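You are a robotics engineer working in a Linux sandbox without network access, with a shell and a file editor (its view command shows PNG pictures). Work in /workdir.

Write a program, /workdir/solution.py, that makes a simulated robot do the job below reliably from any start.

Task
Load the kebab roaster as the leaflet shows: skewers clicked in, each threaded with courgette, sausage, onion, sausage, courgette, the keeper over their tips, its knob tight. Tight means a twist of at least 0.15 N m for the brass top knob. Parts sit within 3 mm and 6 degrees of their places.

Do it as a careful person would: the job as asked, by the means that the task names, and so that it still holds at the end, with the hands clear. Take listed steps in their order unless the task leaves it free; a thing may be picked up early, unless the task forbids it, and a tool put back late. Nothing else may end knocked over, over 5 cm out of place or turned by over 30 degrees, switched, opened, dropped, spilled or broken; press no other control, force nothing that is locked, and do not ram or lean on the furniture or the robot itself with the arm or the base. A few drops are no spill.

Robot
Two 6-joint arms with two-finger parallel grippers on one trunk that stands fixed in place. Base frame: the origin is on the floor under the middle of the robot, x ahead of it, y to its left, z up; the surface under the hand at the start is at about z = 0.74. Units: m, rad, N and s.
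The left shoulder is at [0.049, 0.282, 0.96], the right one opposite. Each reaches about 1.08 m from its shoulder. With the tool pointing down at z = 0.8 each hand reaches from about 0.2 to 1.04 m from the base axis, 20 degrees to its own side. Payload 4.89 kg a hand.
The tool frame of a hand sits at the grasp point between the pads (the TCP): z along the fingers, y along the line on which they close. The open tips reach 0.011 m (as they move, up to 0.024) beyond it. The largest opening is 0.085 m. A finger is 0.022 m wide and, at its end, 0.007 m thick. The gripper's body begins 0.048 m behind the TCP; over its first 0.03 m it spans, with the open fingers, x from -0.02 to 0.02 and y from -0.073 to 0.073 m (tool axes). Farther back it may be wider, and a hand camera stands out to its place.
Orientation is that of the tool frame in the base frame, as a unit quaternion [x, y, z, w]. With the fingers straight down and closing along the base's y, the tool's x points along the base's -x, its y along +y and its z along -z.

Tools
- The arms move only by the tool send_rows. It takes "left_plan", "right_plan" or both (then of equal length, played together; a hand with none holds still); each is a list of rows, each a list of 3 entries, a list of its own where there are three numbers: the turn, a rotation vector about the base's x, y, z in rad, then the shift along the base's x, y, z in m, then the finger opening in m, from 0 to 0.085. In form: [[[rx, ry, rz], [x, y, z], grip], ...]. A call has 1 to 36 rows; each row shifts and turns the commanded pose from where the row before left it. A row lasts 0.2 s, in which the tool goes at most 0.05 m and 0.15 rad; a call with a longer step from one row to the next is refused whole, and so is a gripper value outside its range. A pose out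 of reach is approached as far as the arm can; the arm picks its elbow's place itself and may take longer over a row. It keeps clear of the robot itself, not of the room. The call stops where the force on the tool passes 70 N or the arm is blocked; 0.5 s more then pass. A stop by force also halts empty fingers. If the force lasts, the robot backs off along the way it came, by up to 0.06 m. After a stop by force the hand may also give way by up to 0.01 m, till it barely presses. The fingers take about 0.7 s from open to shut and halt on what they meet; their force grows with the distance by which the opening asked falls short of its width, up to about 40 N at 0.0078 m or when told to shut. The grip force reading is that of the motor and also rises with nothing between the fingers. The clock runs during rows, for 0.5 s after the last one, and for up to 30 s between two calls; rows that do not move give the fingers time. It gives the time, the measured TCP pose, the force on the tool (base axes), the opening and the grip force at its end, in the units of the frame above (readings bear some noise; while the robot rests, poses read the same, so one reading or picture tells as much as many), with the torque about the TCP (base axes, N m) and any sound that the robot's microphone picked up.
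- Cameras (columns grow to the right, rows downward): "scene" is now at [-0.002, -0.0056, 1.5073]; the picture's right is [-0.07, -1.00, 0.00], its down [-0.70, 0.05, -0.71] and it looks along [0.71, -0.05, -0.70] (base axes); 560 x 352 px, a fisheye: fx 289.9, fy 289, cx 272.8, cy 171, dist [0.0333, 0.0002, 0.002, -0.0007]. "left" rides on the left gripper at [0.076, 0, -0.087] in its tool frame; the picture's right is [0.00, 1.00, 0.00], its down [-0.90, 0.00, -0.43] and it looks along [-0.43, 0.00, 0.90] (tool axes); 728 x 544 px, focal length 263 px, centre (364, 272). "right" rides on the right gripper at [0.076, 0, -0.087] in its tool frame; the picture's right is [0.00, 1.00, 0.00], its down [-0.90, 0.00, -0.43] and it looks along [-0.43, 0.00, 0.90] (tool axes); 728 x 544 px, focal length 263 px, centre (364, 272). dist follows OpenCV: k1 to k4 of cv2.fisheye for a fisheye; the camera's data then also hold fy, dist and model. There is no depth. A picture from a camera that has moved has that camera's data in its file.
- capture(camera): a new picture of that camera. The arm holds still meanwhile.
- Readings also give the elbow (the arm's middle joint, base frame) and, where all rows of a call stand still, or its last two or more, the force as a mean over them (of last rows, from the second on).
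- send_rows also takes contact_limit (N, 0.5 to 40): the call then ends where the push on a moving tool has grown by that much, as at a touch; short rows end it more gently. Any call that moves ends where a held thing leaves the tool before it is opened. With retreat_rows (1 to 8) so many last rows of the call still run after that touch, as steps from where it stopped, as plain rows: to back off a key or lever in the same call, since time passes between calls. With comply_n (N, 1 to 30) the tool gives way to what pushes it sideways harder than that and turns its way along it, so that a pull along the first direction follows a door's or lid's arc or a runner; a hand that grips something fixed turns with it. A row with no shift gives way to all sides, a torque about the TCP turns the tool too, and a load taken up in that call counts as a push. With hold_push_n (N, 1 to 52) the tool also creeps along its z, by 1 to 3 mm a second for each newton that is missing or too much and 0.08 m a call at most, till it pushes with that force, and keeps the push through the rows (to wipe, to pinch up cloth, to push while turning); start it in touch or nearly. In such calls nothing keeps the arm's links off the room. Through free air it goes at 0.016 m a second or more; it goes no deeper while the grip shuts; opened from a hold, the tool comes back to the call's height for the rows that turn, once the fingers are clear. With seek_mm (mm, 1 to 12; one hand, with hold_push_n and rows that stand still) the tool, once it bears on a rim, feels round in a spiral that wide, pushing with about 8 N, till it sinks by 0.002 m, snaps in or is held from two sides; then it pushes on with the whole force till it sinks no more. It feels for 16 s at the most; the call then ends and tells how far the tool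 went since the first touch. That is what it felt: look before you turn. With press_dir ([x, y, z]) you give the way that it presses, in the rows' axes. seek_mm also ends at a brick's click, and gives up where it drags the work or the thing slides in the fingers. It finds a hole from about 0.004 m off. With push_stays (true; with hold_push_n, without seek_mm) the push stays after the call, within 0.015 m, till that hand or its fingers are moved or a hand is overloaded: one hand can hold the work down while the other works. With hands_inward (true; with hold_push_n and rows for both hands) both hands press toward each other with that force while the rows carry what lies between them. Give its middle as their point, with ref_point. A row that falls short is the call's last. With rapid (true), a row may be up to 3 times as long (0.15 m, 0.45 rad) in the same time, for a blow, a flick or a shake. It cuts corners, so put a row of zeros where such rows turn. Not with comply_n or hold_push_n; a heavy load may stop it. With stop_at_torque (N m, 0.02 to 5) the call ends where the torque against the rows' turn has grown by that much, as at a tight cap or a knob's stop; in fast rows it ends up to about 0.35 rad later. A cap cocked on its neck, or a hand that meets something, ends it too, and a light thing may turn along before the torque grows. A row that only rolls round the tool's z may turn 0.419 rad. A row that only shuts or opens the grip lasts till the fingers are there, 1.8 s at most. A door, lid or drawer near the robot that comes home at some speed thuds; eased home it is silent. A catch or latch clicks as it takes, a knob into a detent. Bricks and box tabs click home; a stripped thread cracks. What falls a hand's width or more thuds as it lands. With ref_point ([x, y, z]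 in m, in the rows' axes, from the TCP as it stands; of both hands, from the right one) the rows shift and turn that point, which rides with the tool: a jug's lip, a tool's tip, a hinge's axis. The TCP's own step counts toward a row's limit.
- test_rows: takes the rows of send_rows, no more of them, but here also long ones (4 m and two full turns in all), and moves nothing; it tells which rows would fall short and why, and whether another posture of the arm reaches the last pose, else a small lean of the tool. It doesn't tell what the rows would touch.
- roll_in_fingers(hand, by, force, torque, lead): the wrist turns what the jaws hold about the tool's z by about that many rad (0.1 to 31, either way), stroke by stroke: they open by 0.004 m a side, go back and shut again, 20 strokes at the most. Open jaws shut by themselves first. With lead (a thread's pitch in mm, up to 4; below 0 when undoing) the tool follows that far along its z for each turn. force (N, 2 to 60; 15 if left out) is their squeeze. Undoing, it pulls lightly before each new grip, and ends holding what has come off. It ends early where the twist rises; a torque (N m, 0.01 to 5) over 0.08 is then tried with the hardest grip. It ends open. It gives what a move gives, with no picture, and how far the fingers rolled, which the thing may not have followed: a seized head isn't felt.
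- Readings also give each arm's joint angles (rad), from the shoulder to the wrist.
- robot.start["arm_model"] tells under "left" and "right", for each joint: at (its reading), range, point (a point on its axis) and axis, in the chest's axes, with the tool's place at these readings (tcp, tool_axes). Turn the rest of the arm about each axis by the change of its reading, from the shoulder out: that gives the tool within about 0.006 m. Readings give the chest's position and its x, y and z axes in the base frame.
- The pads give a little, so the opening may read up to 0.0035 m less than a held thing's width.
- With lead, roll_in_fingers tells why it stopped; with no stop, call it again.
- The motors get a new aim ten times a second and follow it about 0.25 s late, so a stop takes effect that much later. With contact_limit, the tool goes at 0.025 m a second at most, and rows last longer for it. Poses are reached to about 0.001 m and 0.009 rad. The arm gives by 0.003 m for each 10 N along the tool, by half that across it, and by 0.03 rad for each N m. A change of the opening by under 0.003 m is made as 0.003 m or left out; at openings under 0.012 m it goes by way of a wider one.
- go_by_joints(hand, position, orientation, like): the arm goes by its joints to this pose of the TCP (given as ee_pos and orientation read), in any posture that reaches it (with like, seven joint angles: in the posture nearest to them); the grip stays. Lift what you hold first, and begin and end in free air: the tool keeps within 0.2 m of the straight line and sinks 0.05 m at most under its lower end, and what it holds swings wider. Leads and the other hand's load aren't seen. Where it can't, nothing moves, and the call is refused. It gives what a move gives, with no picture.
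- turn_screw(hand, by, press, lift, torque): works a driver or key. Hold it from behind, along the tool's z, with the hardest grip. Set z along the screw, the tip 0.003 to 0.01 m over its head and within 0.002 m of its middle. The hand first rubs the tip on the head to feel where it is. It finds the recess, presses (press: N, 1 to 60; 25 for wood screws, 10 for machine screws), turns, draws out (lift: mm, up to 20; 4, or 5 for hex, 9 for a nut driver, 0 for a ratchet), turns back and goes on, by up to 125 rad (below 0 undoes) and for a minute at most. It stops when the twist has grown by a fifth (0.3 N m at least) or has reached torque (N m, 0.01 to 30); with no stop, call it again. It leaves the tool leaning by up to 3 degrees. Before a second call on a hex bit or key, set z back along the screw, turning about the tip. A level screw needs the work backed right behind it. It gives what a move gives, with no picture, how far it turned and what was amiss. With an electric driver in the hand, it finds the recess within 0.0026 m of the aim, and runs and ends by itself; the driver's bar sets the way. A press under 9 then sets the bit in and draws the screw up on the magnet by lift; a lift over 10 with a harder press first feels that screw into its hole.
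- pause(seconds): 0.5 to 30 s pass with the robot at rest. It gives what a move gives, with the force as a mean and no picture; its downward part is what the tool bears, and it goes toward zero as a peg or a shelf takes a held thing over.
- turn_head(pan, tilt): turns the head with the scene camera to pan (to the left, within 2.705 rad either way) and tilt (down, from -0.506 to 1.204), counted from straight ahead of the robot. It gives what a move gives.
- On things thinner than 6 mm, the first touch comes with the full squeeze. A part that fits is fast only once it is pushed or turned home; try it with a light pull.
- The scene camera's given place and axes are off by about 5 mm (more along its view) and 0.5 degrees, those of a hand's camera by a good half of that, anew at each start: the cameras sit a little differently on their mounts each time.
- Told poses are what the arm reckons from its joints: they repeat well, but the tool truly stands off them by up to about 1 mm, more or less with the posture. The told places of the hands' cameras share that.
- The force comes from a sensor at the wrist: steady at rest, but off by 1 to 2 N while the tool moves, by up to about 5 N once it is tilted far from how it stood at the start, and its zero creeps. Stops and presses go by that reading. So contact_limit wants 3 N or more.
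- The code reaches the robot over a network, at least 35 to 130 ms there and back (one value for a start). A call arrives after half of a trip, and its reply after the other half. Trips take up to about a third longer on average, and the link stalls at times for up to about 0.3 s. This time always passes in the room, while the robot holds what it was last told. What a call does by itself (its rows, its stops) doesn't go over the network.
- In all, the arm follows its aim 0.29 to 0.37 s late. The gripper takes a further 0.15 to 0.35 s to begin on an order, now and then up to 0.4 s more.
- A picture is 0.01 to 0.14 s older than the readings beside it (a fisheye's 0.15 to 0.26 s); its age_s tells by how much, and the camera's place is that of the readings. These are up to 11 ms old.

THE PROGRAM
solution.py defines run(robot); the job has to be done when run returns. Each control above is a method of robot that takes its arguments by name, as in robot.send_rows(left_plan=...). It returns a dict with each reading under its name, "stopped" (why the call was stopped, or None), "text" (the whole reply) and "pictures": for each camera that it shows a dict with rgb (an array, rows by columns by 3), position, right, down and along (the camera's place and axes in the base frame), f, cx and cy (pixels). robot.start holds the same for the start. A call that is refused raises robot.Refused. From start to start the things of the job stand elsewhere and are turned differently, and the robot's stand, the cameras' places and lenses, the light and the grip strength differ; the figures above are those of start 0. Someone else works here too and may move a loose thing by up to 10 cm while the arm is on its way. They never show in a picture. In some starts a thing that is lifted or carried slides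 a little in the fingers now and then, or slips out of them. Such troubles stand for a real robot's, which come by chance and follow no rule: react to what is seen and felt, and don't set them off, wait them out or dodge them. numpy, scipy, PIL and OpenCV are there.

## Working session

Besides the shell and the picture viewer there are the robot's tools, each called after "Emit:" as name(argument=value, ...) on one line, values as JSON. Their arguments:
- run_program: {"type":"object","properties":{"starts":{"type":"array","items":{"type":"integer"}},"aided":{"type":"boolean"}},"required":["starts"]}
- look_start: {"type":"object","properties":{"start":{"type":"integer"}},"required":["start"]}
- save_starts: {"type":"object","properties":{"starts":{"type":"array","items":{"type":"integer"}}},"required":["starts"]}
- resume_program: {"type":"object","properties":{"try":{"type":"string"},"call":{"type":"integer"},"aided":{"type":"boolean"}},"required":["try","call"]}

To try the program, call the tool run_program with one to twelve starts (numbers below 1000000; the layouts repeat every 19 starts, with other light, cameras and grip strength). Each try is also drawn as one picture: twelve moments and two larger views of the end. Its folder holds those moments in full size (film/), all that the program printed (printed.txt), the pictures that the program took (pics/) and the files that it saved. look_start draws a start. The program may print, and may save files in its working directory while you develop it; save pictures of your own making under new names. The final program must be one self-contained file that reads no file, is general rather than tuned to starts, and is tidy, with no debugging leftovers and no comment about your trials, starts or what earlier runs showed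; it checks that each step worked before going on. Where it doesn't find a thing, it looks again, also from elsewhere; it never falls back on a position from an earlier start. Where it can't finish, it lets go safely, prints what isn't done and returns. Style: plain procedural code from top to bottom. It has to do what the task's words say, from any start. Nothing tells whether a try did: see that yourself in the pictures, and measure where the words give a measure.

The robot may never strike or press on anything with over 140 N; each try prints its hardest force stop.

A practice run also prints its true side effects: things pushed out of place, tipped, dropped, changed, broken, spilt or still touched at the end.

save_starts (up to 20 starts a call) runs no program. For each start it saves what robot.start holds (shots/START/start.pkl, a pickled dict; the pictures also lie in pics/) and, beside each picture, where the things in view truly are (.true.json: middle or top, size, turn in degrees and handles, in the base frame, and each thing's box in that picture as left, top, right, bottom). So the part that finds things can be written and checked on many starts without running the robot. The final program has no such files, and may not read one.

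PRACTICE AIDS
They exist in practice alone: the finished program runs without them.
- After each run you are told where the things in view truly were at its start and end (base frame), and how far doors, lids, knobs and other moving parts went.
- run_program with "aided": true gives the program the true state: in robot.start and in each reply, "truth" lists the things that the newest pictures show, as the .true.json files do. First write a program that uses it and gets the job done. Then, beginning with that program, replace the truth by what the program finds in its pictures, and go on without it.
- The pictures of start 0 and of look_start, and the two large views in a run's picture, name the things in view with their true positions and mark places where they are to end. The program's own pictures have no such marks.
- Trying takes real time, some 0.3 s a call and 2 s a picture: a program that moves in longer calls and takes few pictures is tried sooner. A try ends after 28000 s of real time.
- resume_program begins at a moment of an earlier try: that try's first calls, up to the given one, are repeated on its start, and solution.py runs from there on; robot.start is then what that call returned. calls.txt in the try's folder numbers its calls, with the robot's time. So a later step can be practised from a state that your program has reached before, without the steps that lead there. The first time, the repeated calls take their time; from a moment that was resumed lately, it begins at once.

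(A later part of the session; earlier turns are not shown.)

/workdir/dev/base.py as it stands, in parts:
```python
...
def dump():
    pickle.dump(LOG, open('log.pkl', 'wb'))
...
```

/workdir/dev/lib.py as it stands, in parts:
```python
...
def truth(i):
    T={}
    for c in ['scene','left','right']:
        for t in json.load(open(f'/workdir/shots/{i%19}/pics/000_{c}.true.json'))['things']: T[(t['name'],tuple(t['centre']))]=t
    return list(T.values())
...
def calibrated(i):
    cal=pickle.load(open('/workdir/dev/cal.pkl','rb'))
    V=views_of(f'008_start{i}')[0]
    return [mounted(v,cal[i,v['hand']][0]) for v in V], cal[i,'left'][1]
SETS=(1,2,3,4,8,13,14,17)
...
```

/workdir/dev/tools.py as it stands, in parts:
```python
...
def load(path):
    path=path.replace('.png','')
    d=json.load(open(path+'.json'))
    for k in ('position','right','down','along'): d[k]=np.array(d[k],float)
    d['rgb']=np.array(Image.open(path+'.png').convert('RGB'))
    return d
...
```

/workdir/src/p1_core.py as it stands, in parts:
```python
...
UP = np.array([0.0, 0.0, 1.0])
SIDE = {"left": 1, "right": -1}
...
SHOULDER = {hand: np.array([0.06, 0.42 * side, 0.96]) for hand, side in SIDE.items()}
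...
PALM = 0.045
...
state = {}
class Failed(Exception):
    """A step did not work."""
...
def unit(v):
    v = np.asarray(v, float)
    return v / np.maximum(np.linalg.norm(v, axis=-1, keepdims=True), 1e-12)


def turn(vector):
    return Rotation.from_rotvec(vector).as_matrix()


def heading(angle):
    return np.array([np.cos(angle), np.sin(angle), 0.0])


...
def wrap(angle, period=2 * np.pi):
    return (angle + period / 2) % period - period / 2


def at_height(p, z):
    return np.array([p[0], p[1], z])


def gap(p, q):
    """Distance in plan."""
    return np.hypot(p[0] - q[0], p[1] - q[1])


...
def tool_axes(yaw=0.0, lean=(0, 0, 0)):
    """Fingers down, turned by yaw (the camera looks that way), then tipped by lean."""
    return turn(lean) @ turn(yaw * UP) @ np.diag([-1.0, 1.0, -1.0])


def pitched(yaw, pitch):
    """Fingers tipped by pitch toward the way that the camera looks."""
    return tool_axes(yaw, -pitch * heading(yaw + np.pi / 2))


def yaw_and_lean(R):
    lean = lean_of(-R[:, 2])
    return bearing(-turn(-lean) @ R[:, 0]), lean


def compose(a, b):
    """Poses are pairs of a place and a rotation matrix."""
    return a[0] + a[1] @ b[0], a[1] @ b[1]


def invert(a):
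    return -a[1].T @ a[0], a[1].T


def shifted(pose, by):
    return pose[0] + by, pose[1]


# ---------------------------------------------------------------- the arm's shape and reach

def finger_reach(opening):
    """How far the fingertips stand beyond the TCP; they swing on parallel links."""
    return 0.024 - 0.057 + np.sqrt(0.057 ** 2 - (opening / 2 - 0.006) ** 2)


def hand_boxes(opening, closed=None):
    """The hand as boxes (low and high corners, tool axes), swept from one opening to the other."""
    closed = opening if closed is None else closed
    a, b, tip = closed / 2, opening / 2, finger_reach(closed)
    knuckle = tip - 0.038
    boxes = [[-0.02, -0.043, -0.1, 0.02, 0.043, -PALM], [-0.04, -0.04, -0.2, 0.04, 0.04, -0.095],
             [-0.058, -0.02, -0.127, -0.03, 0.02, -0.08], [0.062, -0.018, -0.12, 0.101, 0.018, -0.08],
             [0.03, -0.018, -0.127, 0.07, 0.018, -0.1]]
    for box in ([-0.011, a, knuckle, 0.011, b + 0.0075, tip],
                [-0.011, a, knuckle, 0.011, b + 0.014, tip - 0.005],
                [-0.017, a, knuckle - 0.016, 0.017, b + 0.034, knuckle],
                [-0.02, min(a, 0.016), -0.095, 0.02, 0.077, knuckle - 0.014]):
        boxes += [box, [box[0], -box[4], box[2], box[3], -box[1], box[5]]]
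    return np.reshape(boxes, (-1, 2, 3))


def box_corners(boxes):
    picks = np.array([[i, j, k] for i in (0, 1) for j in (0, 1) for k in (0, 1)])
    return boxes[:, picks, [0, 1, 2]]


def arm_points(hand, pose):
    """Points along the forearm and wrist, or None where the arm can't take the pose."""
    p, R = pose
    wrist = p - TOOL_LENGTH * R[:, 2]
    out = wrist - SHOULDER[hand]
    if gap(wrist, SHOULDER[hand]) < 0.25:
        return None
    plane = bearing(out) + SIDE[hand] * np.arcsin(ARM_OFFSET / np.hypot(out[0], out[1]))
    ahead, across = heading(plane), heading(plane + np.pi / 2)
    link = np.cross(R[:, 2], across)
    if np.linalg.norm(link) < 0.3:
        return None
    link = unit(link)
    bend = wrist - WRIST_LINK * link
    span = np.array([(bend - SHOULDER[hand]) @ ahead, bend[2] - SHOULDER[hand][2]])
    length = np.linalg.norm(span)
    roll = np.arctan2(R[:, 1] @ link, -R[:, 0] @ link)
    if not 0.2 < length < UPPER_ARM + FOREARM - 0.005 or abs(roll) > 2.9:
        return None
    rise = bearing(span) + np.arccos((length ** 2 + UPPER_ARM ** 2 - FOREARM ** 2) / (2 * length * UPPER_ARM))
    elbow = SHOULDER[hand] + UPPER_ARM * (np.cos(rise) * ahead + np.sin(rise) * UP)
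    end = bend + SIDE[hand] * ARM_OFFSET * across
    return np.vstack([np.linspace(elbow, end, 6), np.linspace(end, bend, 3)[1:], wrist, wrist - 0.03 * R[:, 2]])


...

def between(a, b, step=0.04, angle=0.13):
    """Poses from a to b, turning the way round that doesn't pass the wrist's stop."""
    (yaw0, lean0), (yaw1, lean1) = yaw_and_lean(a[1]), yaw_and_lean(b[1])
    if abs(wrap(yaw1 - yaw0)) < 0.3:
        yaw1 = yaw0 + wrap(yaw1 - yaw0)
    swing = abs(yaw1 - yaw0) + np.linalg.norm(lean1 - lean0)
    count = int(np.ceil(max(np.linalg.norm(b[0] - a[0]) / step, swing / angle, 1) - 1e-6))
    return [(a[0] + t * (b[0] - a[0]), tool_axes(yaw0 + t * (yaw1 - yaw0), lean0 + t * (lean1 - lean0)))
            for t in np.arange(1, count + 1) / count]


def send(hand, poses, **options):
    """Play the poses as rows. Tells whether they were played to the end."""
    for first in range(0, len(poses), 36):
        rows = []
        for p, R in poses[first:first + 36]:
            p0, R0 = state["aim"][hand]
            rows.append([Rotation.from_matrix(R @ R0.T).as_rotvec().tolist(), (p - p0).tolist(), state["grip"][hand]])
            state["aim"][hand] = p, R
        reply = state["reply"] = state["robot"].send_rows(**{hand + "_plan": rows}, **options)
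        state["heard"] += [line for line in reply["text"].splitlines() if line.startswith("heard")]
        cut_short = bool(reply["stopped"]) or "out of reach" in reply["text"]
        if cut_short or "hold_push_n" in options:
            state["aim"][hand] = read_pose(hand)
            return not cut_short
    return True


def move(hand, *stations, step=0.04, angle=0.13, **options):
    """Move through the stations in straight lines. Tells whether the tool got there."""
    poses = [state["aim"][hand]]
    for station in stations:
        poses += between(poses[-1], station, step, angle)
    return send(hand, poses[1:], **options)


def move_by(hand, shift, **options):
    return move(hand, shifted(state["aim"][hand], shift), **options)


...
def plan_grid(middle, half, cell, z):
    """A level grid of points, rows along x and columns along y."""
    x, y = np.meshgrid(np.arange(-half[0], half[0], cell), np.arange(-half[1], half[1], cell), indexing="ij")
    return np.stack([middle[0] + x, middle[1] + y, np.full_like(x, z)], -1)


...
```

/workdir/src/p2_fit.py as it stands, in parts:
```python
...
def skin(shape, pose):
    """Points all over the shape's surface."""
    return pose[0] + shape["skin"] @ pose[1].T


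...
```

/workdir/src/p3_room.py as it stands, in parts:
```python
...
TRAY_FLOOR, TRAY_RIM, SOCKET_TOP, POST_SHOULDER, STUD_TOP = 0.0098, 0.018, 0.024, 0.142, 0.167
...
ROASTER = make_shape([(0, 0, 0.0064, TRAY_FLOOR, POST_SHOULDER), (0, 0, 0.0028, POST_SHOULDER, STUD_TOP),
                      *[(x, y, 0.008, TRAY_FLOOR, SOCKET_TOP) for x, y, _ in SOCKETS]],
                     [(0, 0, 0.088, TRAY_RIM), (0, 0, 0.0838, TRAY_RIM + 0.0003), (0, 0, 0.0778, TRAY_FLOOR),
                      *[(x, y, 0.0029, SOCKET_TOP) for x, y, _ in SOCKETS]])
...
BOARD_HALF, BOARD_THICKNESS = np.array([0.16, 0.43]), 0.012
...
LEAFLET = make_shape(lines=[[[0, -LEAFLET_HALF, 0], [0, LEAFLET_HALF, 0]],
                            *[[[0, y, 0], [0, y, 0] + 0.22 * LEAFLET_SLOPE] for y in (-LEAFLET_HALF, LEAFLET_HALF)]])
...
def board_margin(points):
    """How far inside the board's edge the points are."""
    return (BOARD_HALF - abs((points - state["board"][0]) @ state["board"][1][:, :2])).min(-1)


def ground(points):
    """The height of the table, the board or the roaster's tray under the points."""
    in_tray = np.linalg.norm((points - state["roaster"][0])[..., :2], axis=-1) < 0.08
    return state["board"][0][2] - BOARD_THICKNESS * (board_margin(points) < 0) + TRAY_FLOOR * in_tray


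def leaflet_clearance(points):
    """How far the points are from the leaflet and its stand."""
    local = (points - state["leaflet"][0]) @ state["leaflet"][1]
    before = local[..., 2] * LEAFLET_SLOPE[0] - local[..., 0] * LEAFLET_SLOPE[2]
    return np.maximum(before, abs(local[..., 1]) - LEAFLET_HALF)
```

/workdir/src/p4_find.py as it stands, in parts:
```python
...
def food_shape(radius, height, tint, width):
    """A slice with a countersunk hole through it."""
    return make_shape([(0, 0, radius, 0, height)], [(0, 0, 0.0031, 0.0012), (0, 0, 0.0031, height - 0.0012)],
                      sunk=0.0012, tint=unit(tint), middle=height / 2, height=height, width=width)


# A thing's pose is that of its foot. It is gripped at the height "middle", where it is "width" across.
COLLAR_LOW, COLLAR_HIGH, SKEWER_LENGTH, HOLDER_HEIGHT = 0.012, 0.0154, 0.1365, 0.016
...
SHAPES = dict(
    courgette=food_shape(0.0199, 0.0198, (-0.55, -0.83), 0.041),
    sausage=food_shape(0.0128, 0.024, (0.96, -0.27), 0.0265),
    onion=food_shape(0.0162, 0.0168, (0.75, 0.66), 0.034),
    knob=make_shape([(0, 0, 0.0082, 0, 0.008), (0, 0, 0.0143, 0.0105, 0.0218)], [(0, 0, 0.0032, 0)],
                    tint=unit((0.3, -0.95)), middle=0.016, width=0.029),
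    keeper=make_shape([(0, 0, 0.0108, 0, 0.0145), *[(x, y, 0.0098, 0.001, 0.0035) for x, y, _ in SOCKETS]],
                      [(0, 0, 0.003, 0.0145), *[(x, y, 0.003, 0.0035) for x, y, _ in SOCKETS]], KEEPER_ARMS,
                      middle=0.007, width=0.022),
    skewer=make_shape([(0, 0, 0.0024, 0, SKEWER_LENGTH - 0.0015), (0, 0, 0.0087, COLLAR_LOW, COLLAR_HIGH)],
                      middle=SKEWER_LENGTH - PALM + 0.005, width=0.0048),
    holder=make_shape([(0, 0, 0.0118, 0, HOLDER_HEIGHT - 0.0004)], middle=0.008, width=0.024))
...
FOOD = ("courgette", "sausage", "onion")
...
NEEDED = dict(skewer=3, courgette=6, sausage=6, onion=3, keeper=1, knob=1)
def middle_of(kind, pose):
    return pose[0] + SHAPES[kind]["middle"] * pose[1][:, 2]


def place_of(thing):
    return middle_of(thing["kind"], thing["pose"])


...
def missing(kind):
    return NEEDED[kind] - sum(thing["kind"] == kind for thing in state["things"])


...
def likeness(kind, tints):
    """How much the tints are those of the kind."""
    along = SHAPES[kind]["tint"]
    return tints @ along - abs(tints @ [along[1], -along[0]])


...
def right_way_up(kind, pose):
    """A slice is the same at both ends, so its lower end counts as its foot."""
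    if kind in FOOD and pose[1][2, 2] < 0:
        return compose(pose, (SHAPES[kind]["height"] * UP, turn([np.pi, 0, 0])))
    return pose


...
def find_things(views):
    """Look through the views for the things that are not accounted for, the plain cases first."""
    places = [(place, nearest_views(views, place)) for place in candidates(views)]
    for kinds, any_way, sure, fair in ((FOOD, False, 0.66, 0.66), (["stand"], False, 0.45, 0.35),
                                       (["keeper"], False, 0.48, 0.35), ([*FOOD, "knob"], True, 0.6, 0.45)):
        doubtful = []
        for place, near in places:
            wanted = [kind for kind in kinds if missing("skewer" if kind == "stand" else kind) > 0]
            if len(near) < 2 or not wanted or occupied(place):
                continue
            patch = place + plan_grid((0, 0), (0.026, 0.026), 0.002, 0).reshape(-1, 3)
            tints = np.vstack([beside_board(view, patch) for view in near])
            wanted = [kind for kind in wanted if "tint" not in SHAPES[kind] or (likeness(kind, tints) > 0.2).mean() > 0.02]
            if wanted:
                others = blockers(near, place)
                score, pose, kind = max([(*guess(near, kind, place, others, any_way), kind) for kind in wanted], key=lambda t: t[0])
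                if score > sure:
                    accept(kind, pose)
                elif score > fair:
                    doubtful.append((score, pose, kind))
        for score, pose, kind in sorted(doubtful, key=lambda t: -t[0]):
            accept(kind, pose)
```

View /workdir/v/a.png

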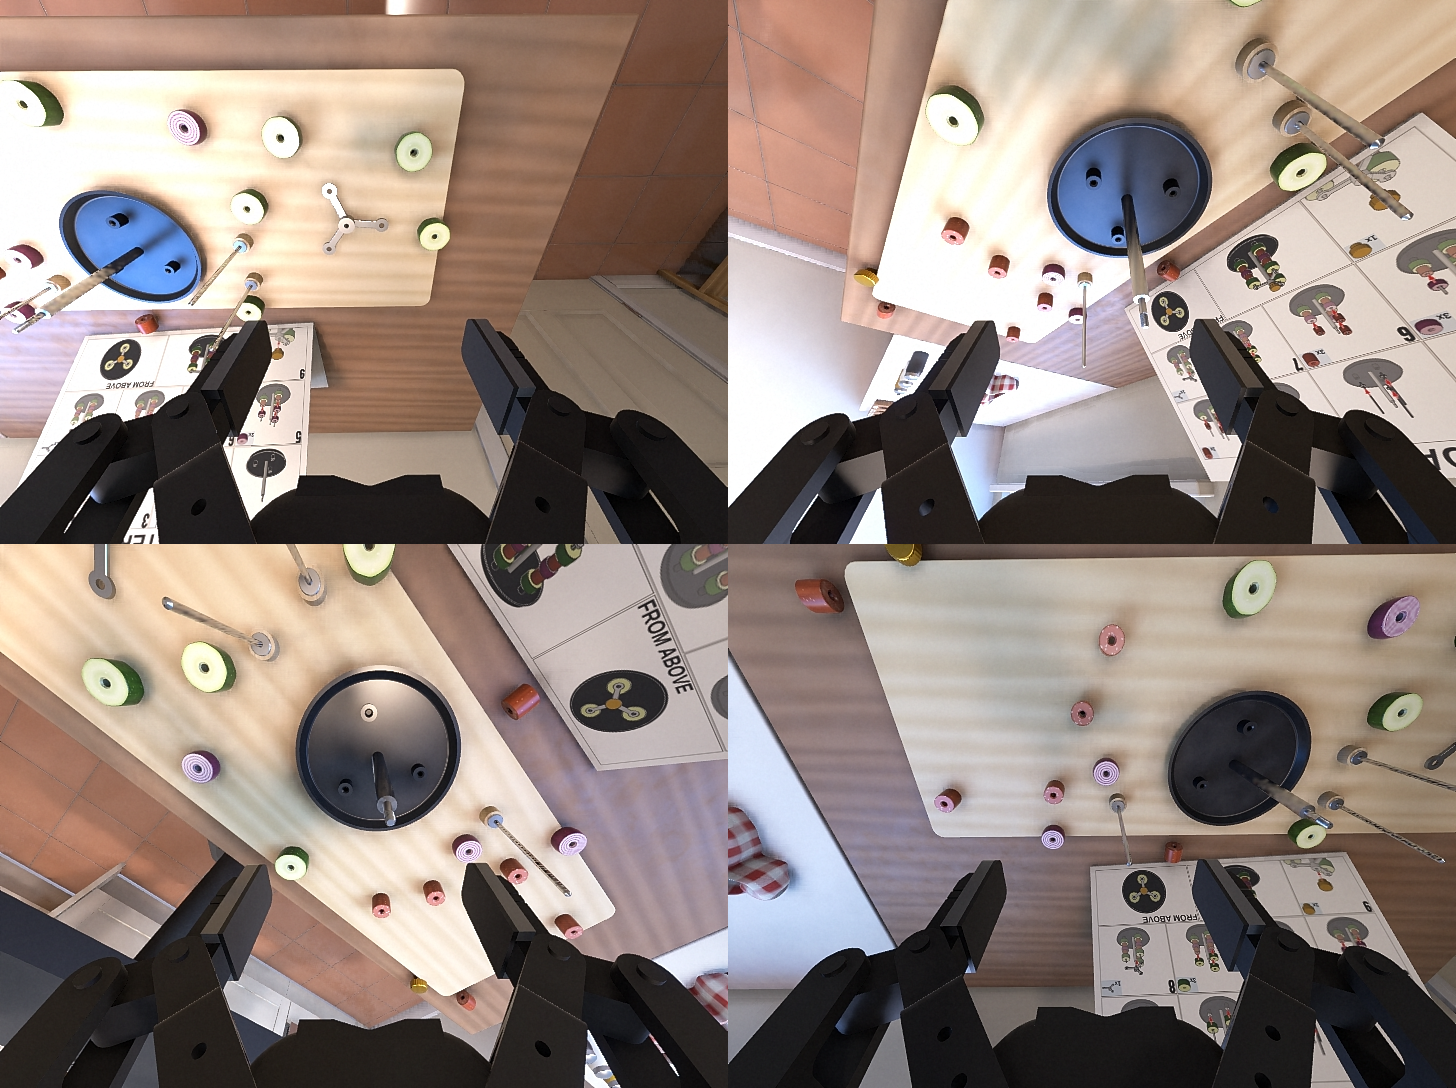

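```bash
cd /workdir && python3 - <<'E'
import re
s=open('src/p1_core.py').read()
a=s.index('def between(a, b'); b=s.index('def send(hand')
s=s[:a]+'''def blend(a, b, count):
    """So many poses from a to b, turning the way round that doesn't pass the wrist's stop."""
    (yaw0, lean0), (yaw1, lean1) = yaw_and_lean(a[1]), yaw_and_lean(b[1])
    if abs(wrap(yaw1 - yaw0)) < 0.3:
        yaw1 = yaw0 + wrap(yaw1 - yaw0)
    return [(a[0] + t * (b[0] - a[0]), tool_axes(yaw0 + t * (yaw1 - yaw0), lean0 + t * (lean1 - lean0)))
            for t in np.arange(1, count + 1) / count]


def swing(a, b):
    """How far the tool turns on its way from a to b."""
    way = Rotation.from_matrix([R for p, R in [a, *blend(a, b, 4)]])
    return 4 * (way[1:] * way[:-1].inv()).magnitude().max()


'''+s[b:]
a=s.index('def move(hand'); b=s.index('def move_by(')
s=s[:a]+'''def move(hand, *stations, step=0.04, angle=0.13, **options):
    """Move through the stations in straight lines. Tells whether the tool got there."""
    poses = [state["aim"][hand]]
    for station in stations:
        rows = max(np.linalg.norm(station[0] - poses[-1][0]) / step, swing(poses[-1], station) / angle, 1)
        poses += blend(poses[-1], station, int(np.ceil(rows - 1e-6)))
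    return send(hand, poses[1:], **options)


'''+s[b:]
s=s.replace('''[0.062, -0.018, -0.12, 0.101, 0.018, -0.08],''','''[0.06, -0.022, -0.124, 0.104, 0.022, -0.077],''')
a=s.index('def box_corners'); b=s.index('def arm_points')
s=s[:a]+'''def box_points(boxes, pose, count=2):
    """A lattice of points in each of the boxes."""
    shares = np.indices((count,) * 3).reshape(3, -1).T / (count - 1)
    return pose[0] + (boxes[:, :1] + shares * (boxes[:, 1:] - boxes[:, :1])).reshape(-1, 3) @ pose[1].T


'''+s[b:]
s=s.replace('''def shifted(pose, by):
    return pose[0] + by, pose[1]
''','''def shifted(pose, by):
    return pose[0] + by, pose[1]


def tilt_of(pose):
    return np.arccos(np.clip(pose[1][2, 2], -1, 1))
''')
open('src/p1_core.py','w').write(s)

s=open('src/p4_find.py').read()
s=s.replace('''sunk=0.0012, tint=unit(tint), middle=height / 2, height=height, width=width)''','''sunk=0.0012, tint=unit(tint), middle=height / 2, width=width, height=height, deepest=0.009)''')
s=s.replace('''# A thing's pose is that of its foot. It is gripped at the height "middle", where it is "width" across.''',
'''# A thing's pose is that of its foot. The pads grip a wall, "width" across and "height" high, whose centre
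# lies "middle" above the foot; the fingertips may go "deepest" past that centre.''')
s=s.replace('''tint=unit((0.3, -0.95)), middle=0.016, width=0.029)''','''tint=unit((0.3, -0.95)), middle=0.016, width=0.029, height=0.0113, deepest=0.008)''')
s=s.replace('''middle=0.007, width=0.022),''','''middle=0.009, width=0.022, height=0.011, deepest=0.0035),''')
s=s.replace('''middle=SKEWER_LENGTH - PALM + 0.005, width=0.0048),''','''middle=SKEWER_LENGTH - PALM + 0.005, width=0.0048, height=0.04, deepest=0.024),''')
s=s.replace('''(likeness(kind, tints) > 0.2).mean() > 0.02]''','''(likeness(kind, tints) > 0.13).mean() > 0.018]''')
open('src/p4_find.py','w').write(s)
E
cat > src/p5_plan.py <<'E'


# ---------------------------------------------------------------- room for the hand

def obstacles(but=None):
    """Points on all that stands on the table."""
    bodies = [(SHAPES[thing["kind"]], thing["pose"]) for thing in state["things"] if thing is not but]
    return np.vstack([skin(*body) for body in [*bodies, (ROASTER, state["roaster"]), (LEAFLET, state["leaflet"])]])


def clearance(boxes, pose, points, enough=0.02):
    local = (points - pose[0]) @ pose[1]
    local = local[((local > boxes[:, 0].min(0) - enough) & (local < boxes[:, 1].max(0) + enough)).all(1)]
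    outside = np.maximum(boxes[:, :1] - local, local - boxes[:, 1:]).clip(0)
    return np.sqrt((outside ** 2).sum(2).min(initial=enough ** 2))


def floor_gap(boxes, pose):
    """The height of the boxes over the table, the board or the tray."""
    points = box_points(boxes, pose, 4)
    return (points[:, 2] - ground(points, 0.002)).min()


def arm_is_free(hand, pose, points, spare=0.0):
    """Whether the arm takes the pose, with so much reach to spare, and touches nothing."""
    arm = arm_points(hand, shifted(pose, spare * unit(at_height(pose[0] - SHOULDER[hand], 0))))
    if arm is None:
        return False
    room = min(leaflet_clearance(arm).min(), arm[:, 2].min() - state["board"][0][2] - 0.025)
    return min(room, cdist(arm, points[points[:, 2] > arm[:, 2].min() - 0.07]).min(initial=1)) > 0.065


def tightness(hand, poses, boxes, points):
    """A cost that grows as the room for the hand at these poses shrinks; infinite where there is none."""
    yaw, lean = yaw_and_lean(poses[0][1])
    floor = floor_gap(boxes, poses[0]) if abs(yaw) < 2.4 and np.linalg.norm(lean) < 0.96 else 0
    if floor < 0.0015 or not all(arm_is_free(hand, pose, points, 0.006) for pose in poses):
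        return np.inf
    room = min(min(clearance(boxes, pose, points), leaflet_clearance(box_points(boxes, pose)).min() - 0.003) for pose in poses)
    if room < 0.002:
        return np.inf
    stretched = not arm_is_free(hand, poses[-1], points, 0.035)
    return 0.02 / room - 1 + 0.006 / min(floor, 0.0028) - 2 + 0.1 * yaw ** 2 + 3 * (lean @ lean) + stretched


# ---------------------------------------------------------------- routes

def clear_height(pose, parts, points, margin=0.015):
    """The least height of the TCP at which the parts (boxes and their pose in the tool's axes) pass over everything."""
    floor, lifts = state["board"][0][2] + 0.043, []
    points = points[(points[:, 2] > floor - margin) & (abs(points[:, :2] - pose[0][:2]) < 0.22).all(1)]
    for boxes, hold in parts:
        p, R = compose(pose, hold)
        crossings = ((points - p) @ R - (boxes + [[-margin], [margin]])[:, :, None]) / (R[2] + 1e-9)
        enter, leave = crossings.min(1).max(2), crossings.max(1).min(2)
        lifts.append(leave[leave > enter].max(initial=floor - box_points(boxes, (p, R))[:, 2].min()))
    return pose[0][2] + max(lifts)


def route(start, goal, bend, parts, points):
    """Stations up from the start, along a bow and down to the goal. A load is kept low."""
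    count = 2 * int(max((gap(start[0], goal[0]) + np.pi * np.linalg.norm(bend)) / 0.034, swing(start, goal) / 0.12) + 1)
    way = [shifted(pose, np.sin(np.pi * k / count) * bend) for k, pose in enumerate([start, *blend(start, goal, count)])]
    needed = np.array([max(clear_height(pose, parts, points), pose[0][2] * (len(parts) == 1)) for pose in way])
    needed = np.array([start[0][2], *[needed[max(k - 2, 0):k + 3].max() for k in range(0, count + 1, 2)], goal[0][2]])
    heights = np.minimum(np.maximum.accumulate(needed), np.maximum.accumulate(needed[::-1])[::-1])
    return [(at_height(p, z), R) for (p, R), z in zip([start, *way[::2], goal], heights)]


def best_route(hand, goal, parts, points):
    """The shortest and lowest route that the arm can follow."""
    start, routes = state["aim"][hand], []
    for bend in [np.zeros(3)] + [size * heading(angle) for size in (0.05, 0.11, 0.2) for angle in np.arange(8) * np.pi / 4]:
        stations = route(start, goal, bend, parts, points)
        if all(arm_is_free(hand, pose, points) and leaflet_clearance(box_points(parts[0][0], pose)).min() > 0.002
               for pose in stations[1:]):
            climb = max(p[2] for p, R in stations) - max(start[0][2], goal[0][2])
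            routes.append((climb + 0.3 * np.linalg.norm(bend), stations))
        if routes and min(cost for cost, _ in routes) < 0.035 + 0.3 * np.linalg.norm(bend):
            break
    if not routes:
        raise Failed("there is no free way for the hand")
    return min(routes, key=lambda r: r[0])[1]


# ---------------------------------------------------------------- choosing a hold and a place

SPINS = [(np.zeros(3), turn(angle * UP)) for angle in np.radians(range(0, 360, 15))]
HOVER = 0.012


def holds(kind, slants):
    """Ways to grip a thing across its axis: a cost, the thing's pose in the tool's axes, and the play between the open pads."""
    shape, found = SHAPES[kind], []
    tip = finger_reach(shape["width"])
    for slant in np.radians(slants):
        R = turn([0, slant, 0]) @ tool_axes()
        for depth in shape["deepest"] - np.arange(0, 0.011 if "tint" in shape else 0.001, 0.002):
            for aside in (0, -0.004, 0.004, -0.007, 0.007) if abs(np.sin(slant)) > 0.4 else (0,):
                middle = np.array([aside, 0, tip - depth])
                line = middle + np.linspace(-0.5, 0.5, 40)[:, None] * shape["height"] * R[:, 2]
                contact = shape["height"] * ((abs(line[:, 0]) < 0.01) & (line[:, 2] < tip - 0.001)).mean()
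                if contact > 0.0045:
                    cost = 0.02 / contact + 100 * (shape["deepest"] - depth + abs(aside)) + 5 * min(abs(slant), 0.4)
                    found += [(cost + extra, (middle - shape["middle"] * R[:, 2], R), play) for play, extra in ((0.02, 0), (0.011, 1.5))]
    return sorted(found, key=lambda hold: hold[0])


def backed_off(kind, grasp):
    """The pose from which the hand closes in on a thing."""
    return shifted(grasp, 0.075 * UP if kind == "skewer" else 0.01 * UP - 0.04 * grasp[1][:, 2])


def berth_pose(berth, height):
    return compose(state["roaster"], (berth["place"] + height * UP, np.eye(3)))


def release_height(berth, hold):
    """How low a held thing can be brought: to its seat, or till the skewer's tip is near the palm."""
    if berth["kind"] not in FOOD:
        return berth["seat"]
    return max(berth["seat"], berth["entry"] + (hold[0][2] + PALM - 0.004) / hold[1][2, 2])


def best_berth(hand, kind, hold, points, berths):
    """The cost, the tool's pose over the berth, and the berth that is easiest to come at with this hold."""
    best, width = (np.inf, None, None), SHAPES[kind]["width"]
    boxes = hand_boxes(width + 0.01, width)
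    for berth in berths:
        beside = points[np.linalg.norm((points - berth_pose(berth, 0)[0])[:, :2], axis=1) > 0.022]
        for spin in SPINS[::8] if kind == "keeper" else SPINS:
            low, over = (compose(compose(berth_pose(berth, height), spin), invert(hold))
                         for height in (release_height(berth, hold), berth["entry"] + HOVER))
            cost = tightness(hand, [low, over], boxes, beside) + 2 * gap(over[0], SHOULDER[hand])
            best = min(best, (cost, over, berth), key=lambda option: option[0])
    return best


def free_spots(points):
    """A few places on the board, well apart, that are clear of all else and near to both arms."""
    p, R = state["board"]
    spots = p + plan_grid((0, 0), BOARD_HALF - 0.035, 0.01, 0).reshape(-1, 3) @ R.T
    room = cdist(spots[:, :2], points[::3, :2]).min(1) * (ground(spots) < p[2] + 0.001)
    stretch = cdist(spots, list(SHOULDER.values())).max(1)
    merit, chosen = np.minimum(room, 0.06) - 0.3 * (stretch - 0.85).clip(0) - 0.02 * stretch - (room < 0.035), []
    for _ in range(4):
        chosen.append(spots[merit.argmax()])
        merit[np.linalg.norm(spots - chosen[-1], axis=1) < 0.07] = -np.inf
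    return chosen


def best_spot(hand, kind, hold, points, spots, tilts):
    """The cost and the tool's pose for setting a thing down on the board, tilted within the given range."""
    best, shape = (np.inf, None, None), SHAPES[kind]
    boxes = hand_boxes(shape["width"] + 0.01, shape["width"])
    for pitch in np.radians(range(-50, 51, 5)):
        tilt = np.degrees(tilt_of(right_way_up(kind, compose((np.zeros(3), pitched(0, pitch)), hold))))
        if not tilts[0] <= tilt <= tilts[1]:
            continue
        awry = 0.1 * abs(tilt - (90 if tilts[0] else 0))
        for rank, spot in enumerate(spots):
            for yaw in np.radians(range(-135, 136, 30)):
                if awry + 0.3 * rank >= best[0]:
                    break
                pose = spot, pitched(yaw, pitch)
                pose = shifted(pose, spot - middle_of(kind, compose(pose, hold)))
                pose = shifted(pose, (spot[2] - skin(shape, compose(pose, hold))[:, 2].min()) * UP)
                fall = max(0.0025 - floor_gap(boxes, pose), 0)
                pose = shifted(pose, fall * UP)
                if fall < 0.006:
                    cost = tightness(hand, [pose, shifted(pose, 0.05 * UP)], boxes, points) + awry + 0.3 * rank + 300 * fall
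                    best = min(best, (cost, pose, None), key=lambda option: option[0])
    return best


def plan_pick(things, slants, best_place, *where):
    """The cheapest way to take one of the things so that it can then be put in a place; None if there is none."""
    kind, best, least = things[0]["kind"], None, np.inf
    width, around = SHAPES[kind]["width"], [obstacles(thing) for thing in things]
    for hold_cost, plain_hold, play in holds(kind, slants):
        if hold_cost + 1 > least:
            break
        boxes, places = hand_boxes(width + play, width), {}
        for thing, points in zip(things, around):
            for hand in SIDE:
                for number, spin in enumerate(SPINS):
                    hold = compose(plain_hold, spin)
                    grasp = compose(thing["pose"], invert(hold))
                    cost = hold_cost + 2 * gap(grasp[0], SHOULDER[hand]) + 3 * thing["failures"]
                    cost += tightness(hand, [grasp, backed_off(kind, grasp)], boxes, points) if cost < least else 0
                    if cost < least:
                        case = hand, number * (kind == "keeper")
                        if case not in places:
                            places[case] = best_place(hand, kind, hold, points, *where)[0]
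                        if cost + places[case] < least:
                            least, best = cost + places[case], (hand, thing, hold, play)
    return best
E
python3 - <<'E'
s=open('/workdir/src/p3_room.py').read()
a=s.index('def ground(points)'); b=s.index('def leaflet_clearance')
s=s[:a]+'''def ground(points, overhang=0.0):
    """The height of the table, the board or the roaster's tray under the points."""
    in_tray = np.linalg.norm((points - state["roaster"][0])[..., :2], axis=-1) < 0.08
    return state["board"][0][2] - BOARD_THICKNESS * (board_margin(points) < -overhang) + TRAY_FLOOR * in_tray


'''+s[b:]
open('/workdir/src/p3_room.py','w').write(s)
E
cat > dev/t21.py <<'E'
exec(open('/workdir/dev/lib.py').read())
room=pickle.load(open('dev/room.pkl','rb')); out={}
for i in SETS:
    V,r=calibrated(i); state.update(room[i]); state['things']=[]; t=time.time(); T=truth(i)
    find_things(V)
    bad=[(th['kind'],place_of(th).round(3)) for th in state['things'] if th['kind'] in FOOD and min(np.linalg.norm(place_of(th)-t['centre']) for t in T if th['kind'][:5] in t['name'])>0.005]
    print(i,'%.1fs'%(time.time()-t),{k:missing(k) for k in NEEDED if missing(k)},'bad',bad)
    out[i]=dict(room[i],things=state['things'])
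pickle.dump(out,open('dev/worlds.pkl','wb'))
E
python3 dev/t21.py
```

```text
1 7.7s {} bad []
2 18.7s {} bad []
3 10.2s {} bad []
4 6.3s {} bad []
8 15.5s {} bad []
13 17.7s {'sausage': 1} bad []
14 11.0s {} bad [('courgette', array([0.577, 0.365, 0.759]))]
17 12.2s {} bad []
```

```bash
cd /workdir && ls -la src dev/worlds.pkl && wc -l src/* && cat > dev/t22.py <<'E'
exec(open('/workdir/dev/lib.py').read())
W=pickle.load(open('dev/worlds.pkl','rb'))
for i in SETS:
    print(i,[(t['kind'],place_of(t).round(3).tolist(),round(np.degrees(tilt_of(t['pose'])))) for t in W[i]['things'] if tilt_of(t['pose'])>0.07])
print([t for t in truth(14) if 'courg' in t['name'] and abs(t['centre'][1]-.365)<.03])
E
python3 dev/t22.py
```

```text
-rw-r--r-- 1 agent agent 35813 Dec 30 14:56 dev/worlds.pkl

src:
total 68
drwxr-xr-x 2 agent agent  4096 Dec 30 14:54 .
drwxr-xr-x 9 agent agent  4096 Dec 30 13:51 ..
-rw-r--r-- 1 agent agent 14134 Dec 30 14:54 p1_core.py
-rw-r--r-- 1 agent agent  9310 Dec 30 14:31 p2_fit.py
-rw-r--r-- 1 agent agent  4293 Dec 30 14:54 p3_room.py
-rw-r--r-- 1 agent agent  9726 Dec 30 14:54 p4_find.py
-rw-r--r-- 1 agent agent 10686 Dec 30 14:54 p5_plan.py
  349 src/p1_core.py
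  164 src/p2_fit.py
   76 src/p3_room.py
  192 src/p4_find.py
  197 src/p5_plan.py
  978 total
1 [('courgette', [0.804, 0.307, 0.761], 28), ('courgette', [0.466, 0.374, 0.758], 27), ('knob', [0.452, -0.25, 0.754], 91)]
2 [('onion', [0.678, -0.062, 0.76], 10), ('sausage', [0.511, -0.101, 0.757], 31), ('sausage', [0.51, -0.258, 0.757], 32), ('courgette', [0.571, 0.528, 0.756], 19), ('courgette', [0.711, 0.523, 0.759], 22), ('sausage', [0.876, -0.162, 0.752], 89)]
3 [('sausage', [0.817, -0.364, 0.753], 90), ('courgette', [0.579, 0.319, 0.76], 27), ('courgette', [0.461, 0.316, 0.758], 20)]
4 [('sausage', [0.731, -0.515, 0.757], 28), ('courgette', [0.956, 0.277, 0.759], 24)]
8 [('sausage', [0.552, -0.378, 0.754], 89), ('knob', [0.514, -0.281, 0.761], 6), ('sausage', [0.875, 0.023, 0.754], 89)]
13 [('sausage', [0.775, -0.574, 0.753], 89), ('courgette', [0.727, 0.014, 0.762], 4)]
14 [('knob', [0.951, -0.185, 0.748], 171), ('courgette', [0.566, 0.293, 0.76], 25), ('sausage', [0.549, -0.197, 0.753], 90), ('courgette', [0.567, 0.48, 0.76], 27)]
17 [('knob', [0.526, -0.155, 0.767], 6), ('onion', [0.511, 0.211, 0.755], 22), ('courgette', [0.535, 0.522, 0.756], 25), ('sausage', [0.601, -0.364, 0.759], 31), ('courgette', [0.647, 0.528, 0.757], 19), ('courgette', [0.517, 0.448, 0.757], 28), ('sausage', [0.498, -0.325, 0.755], 89)]
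[{'name': 'courgette round', 'centre': [0.578, 0.359, 0.762], 'size': [0.042, 0.042, 0.02], 'yaw': 139.0, 'tilt': 0, 'foot_top_z': [0.752, 0.772], 'box': [706, 226, 728, 258]}]
```

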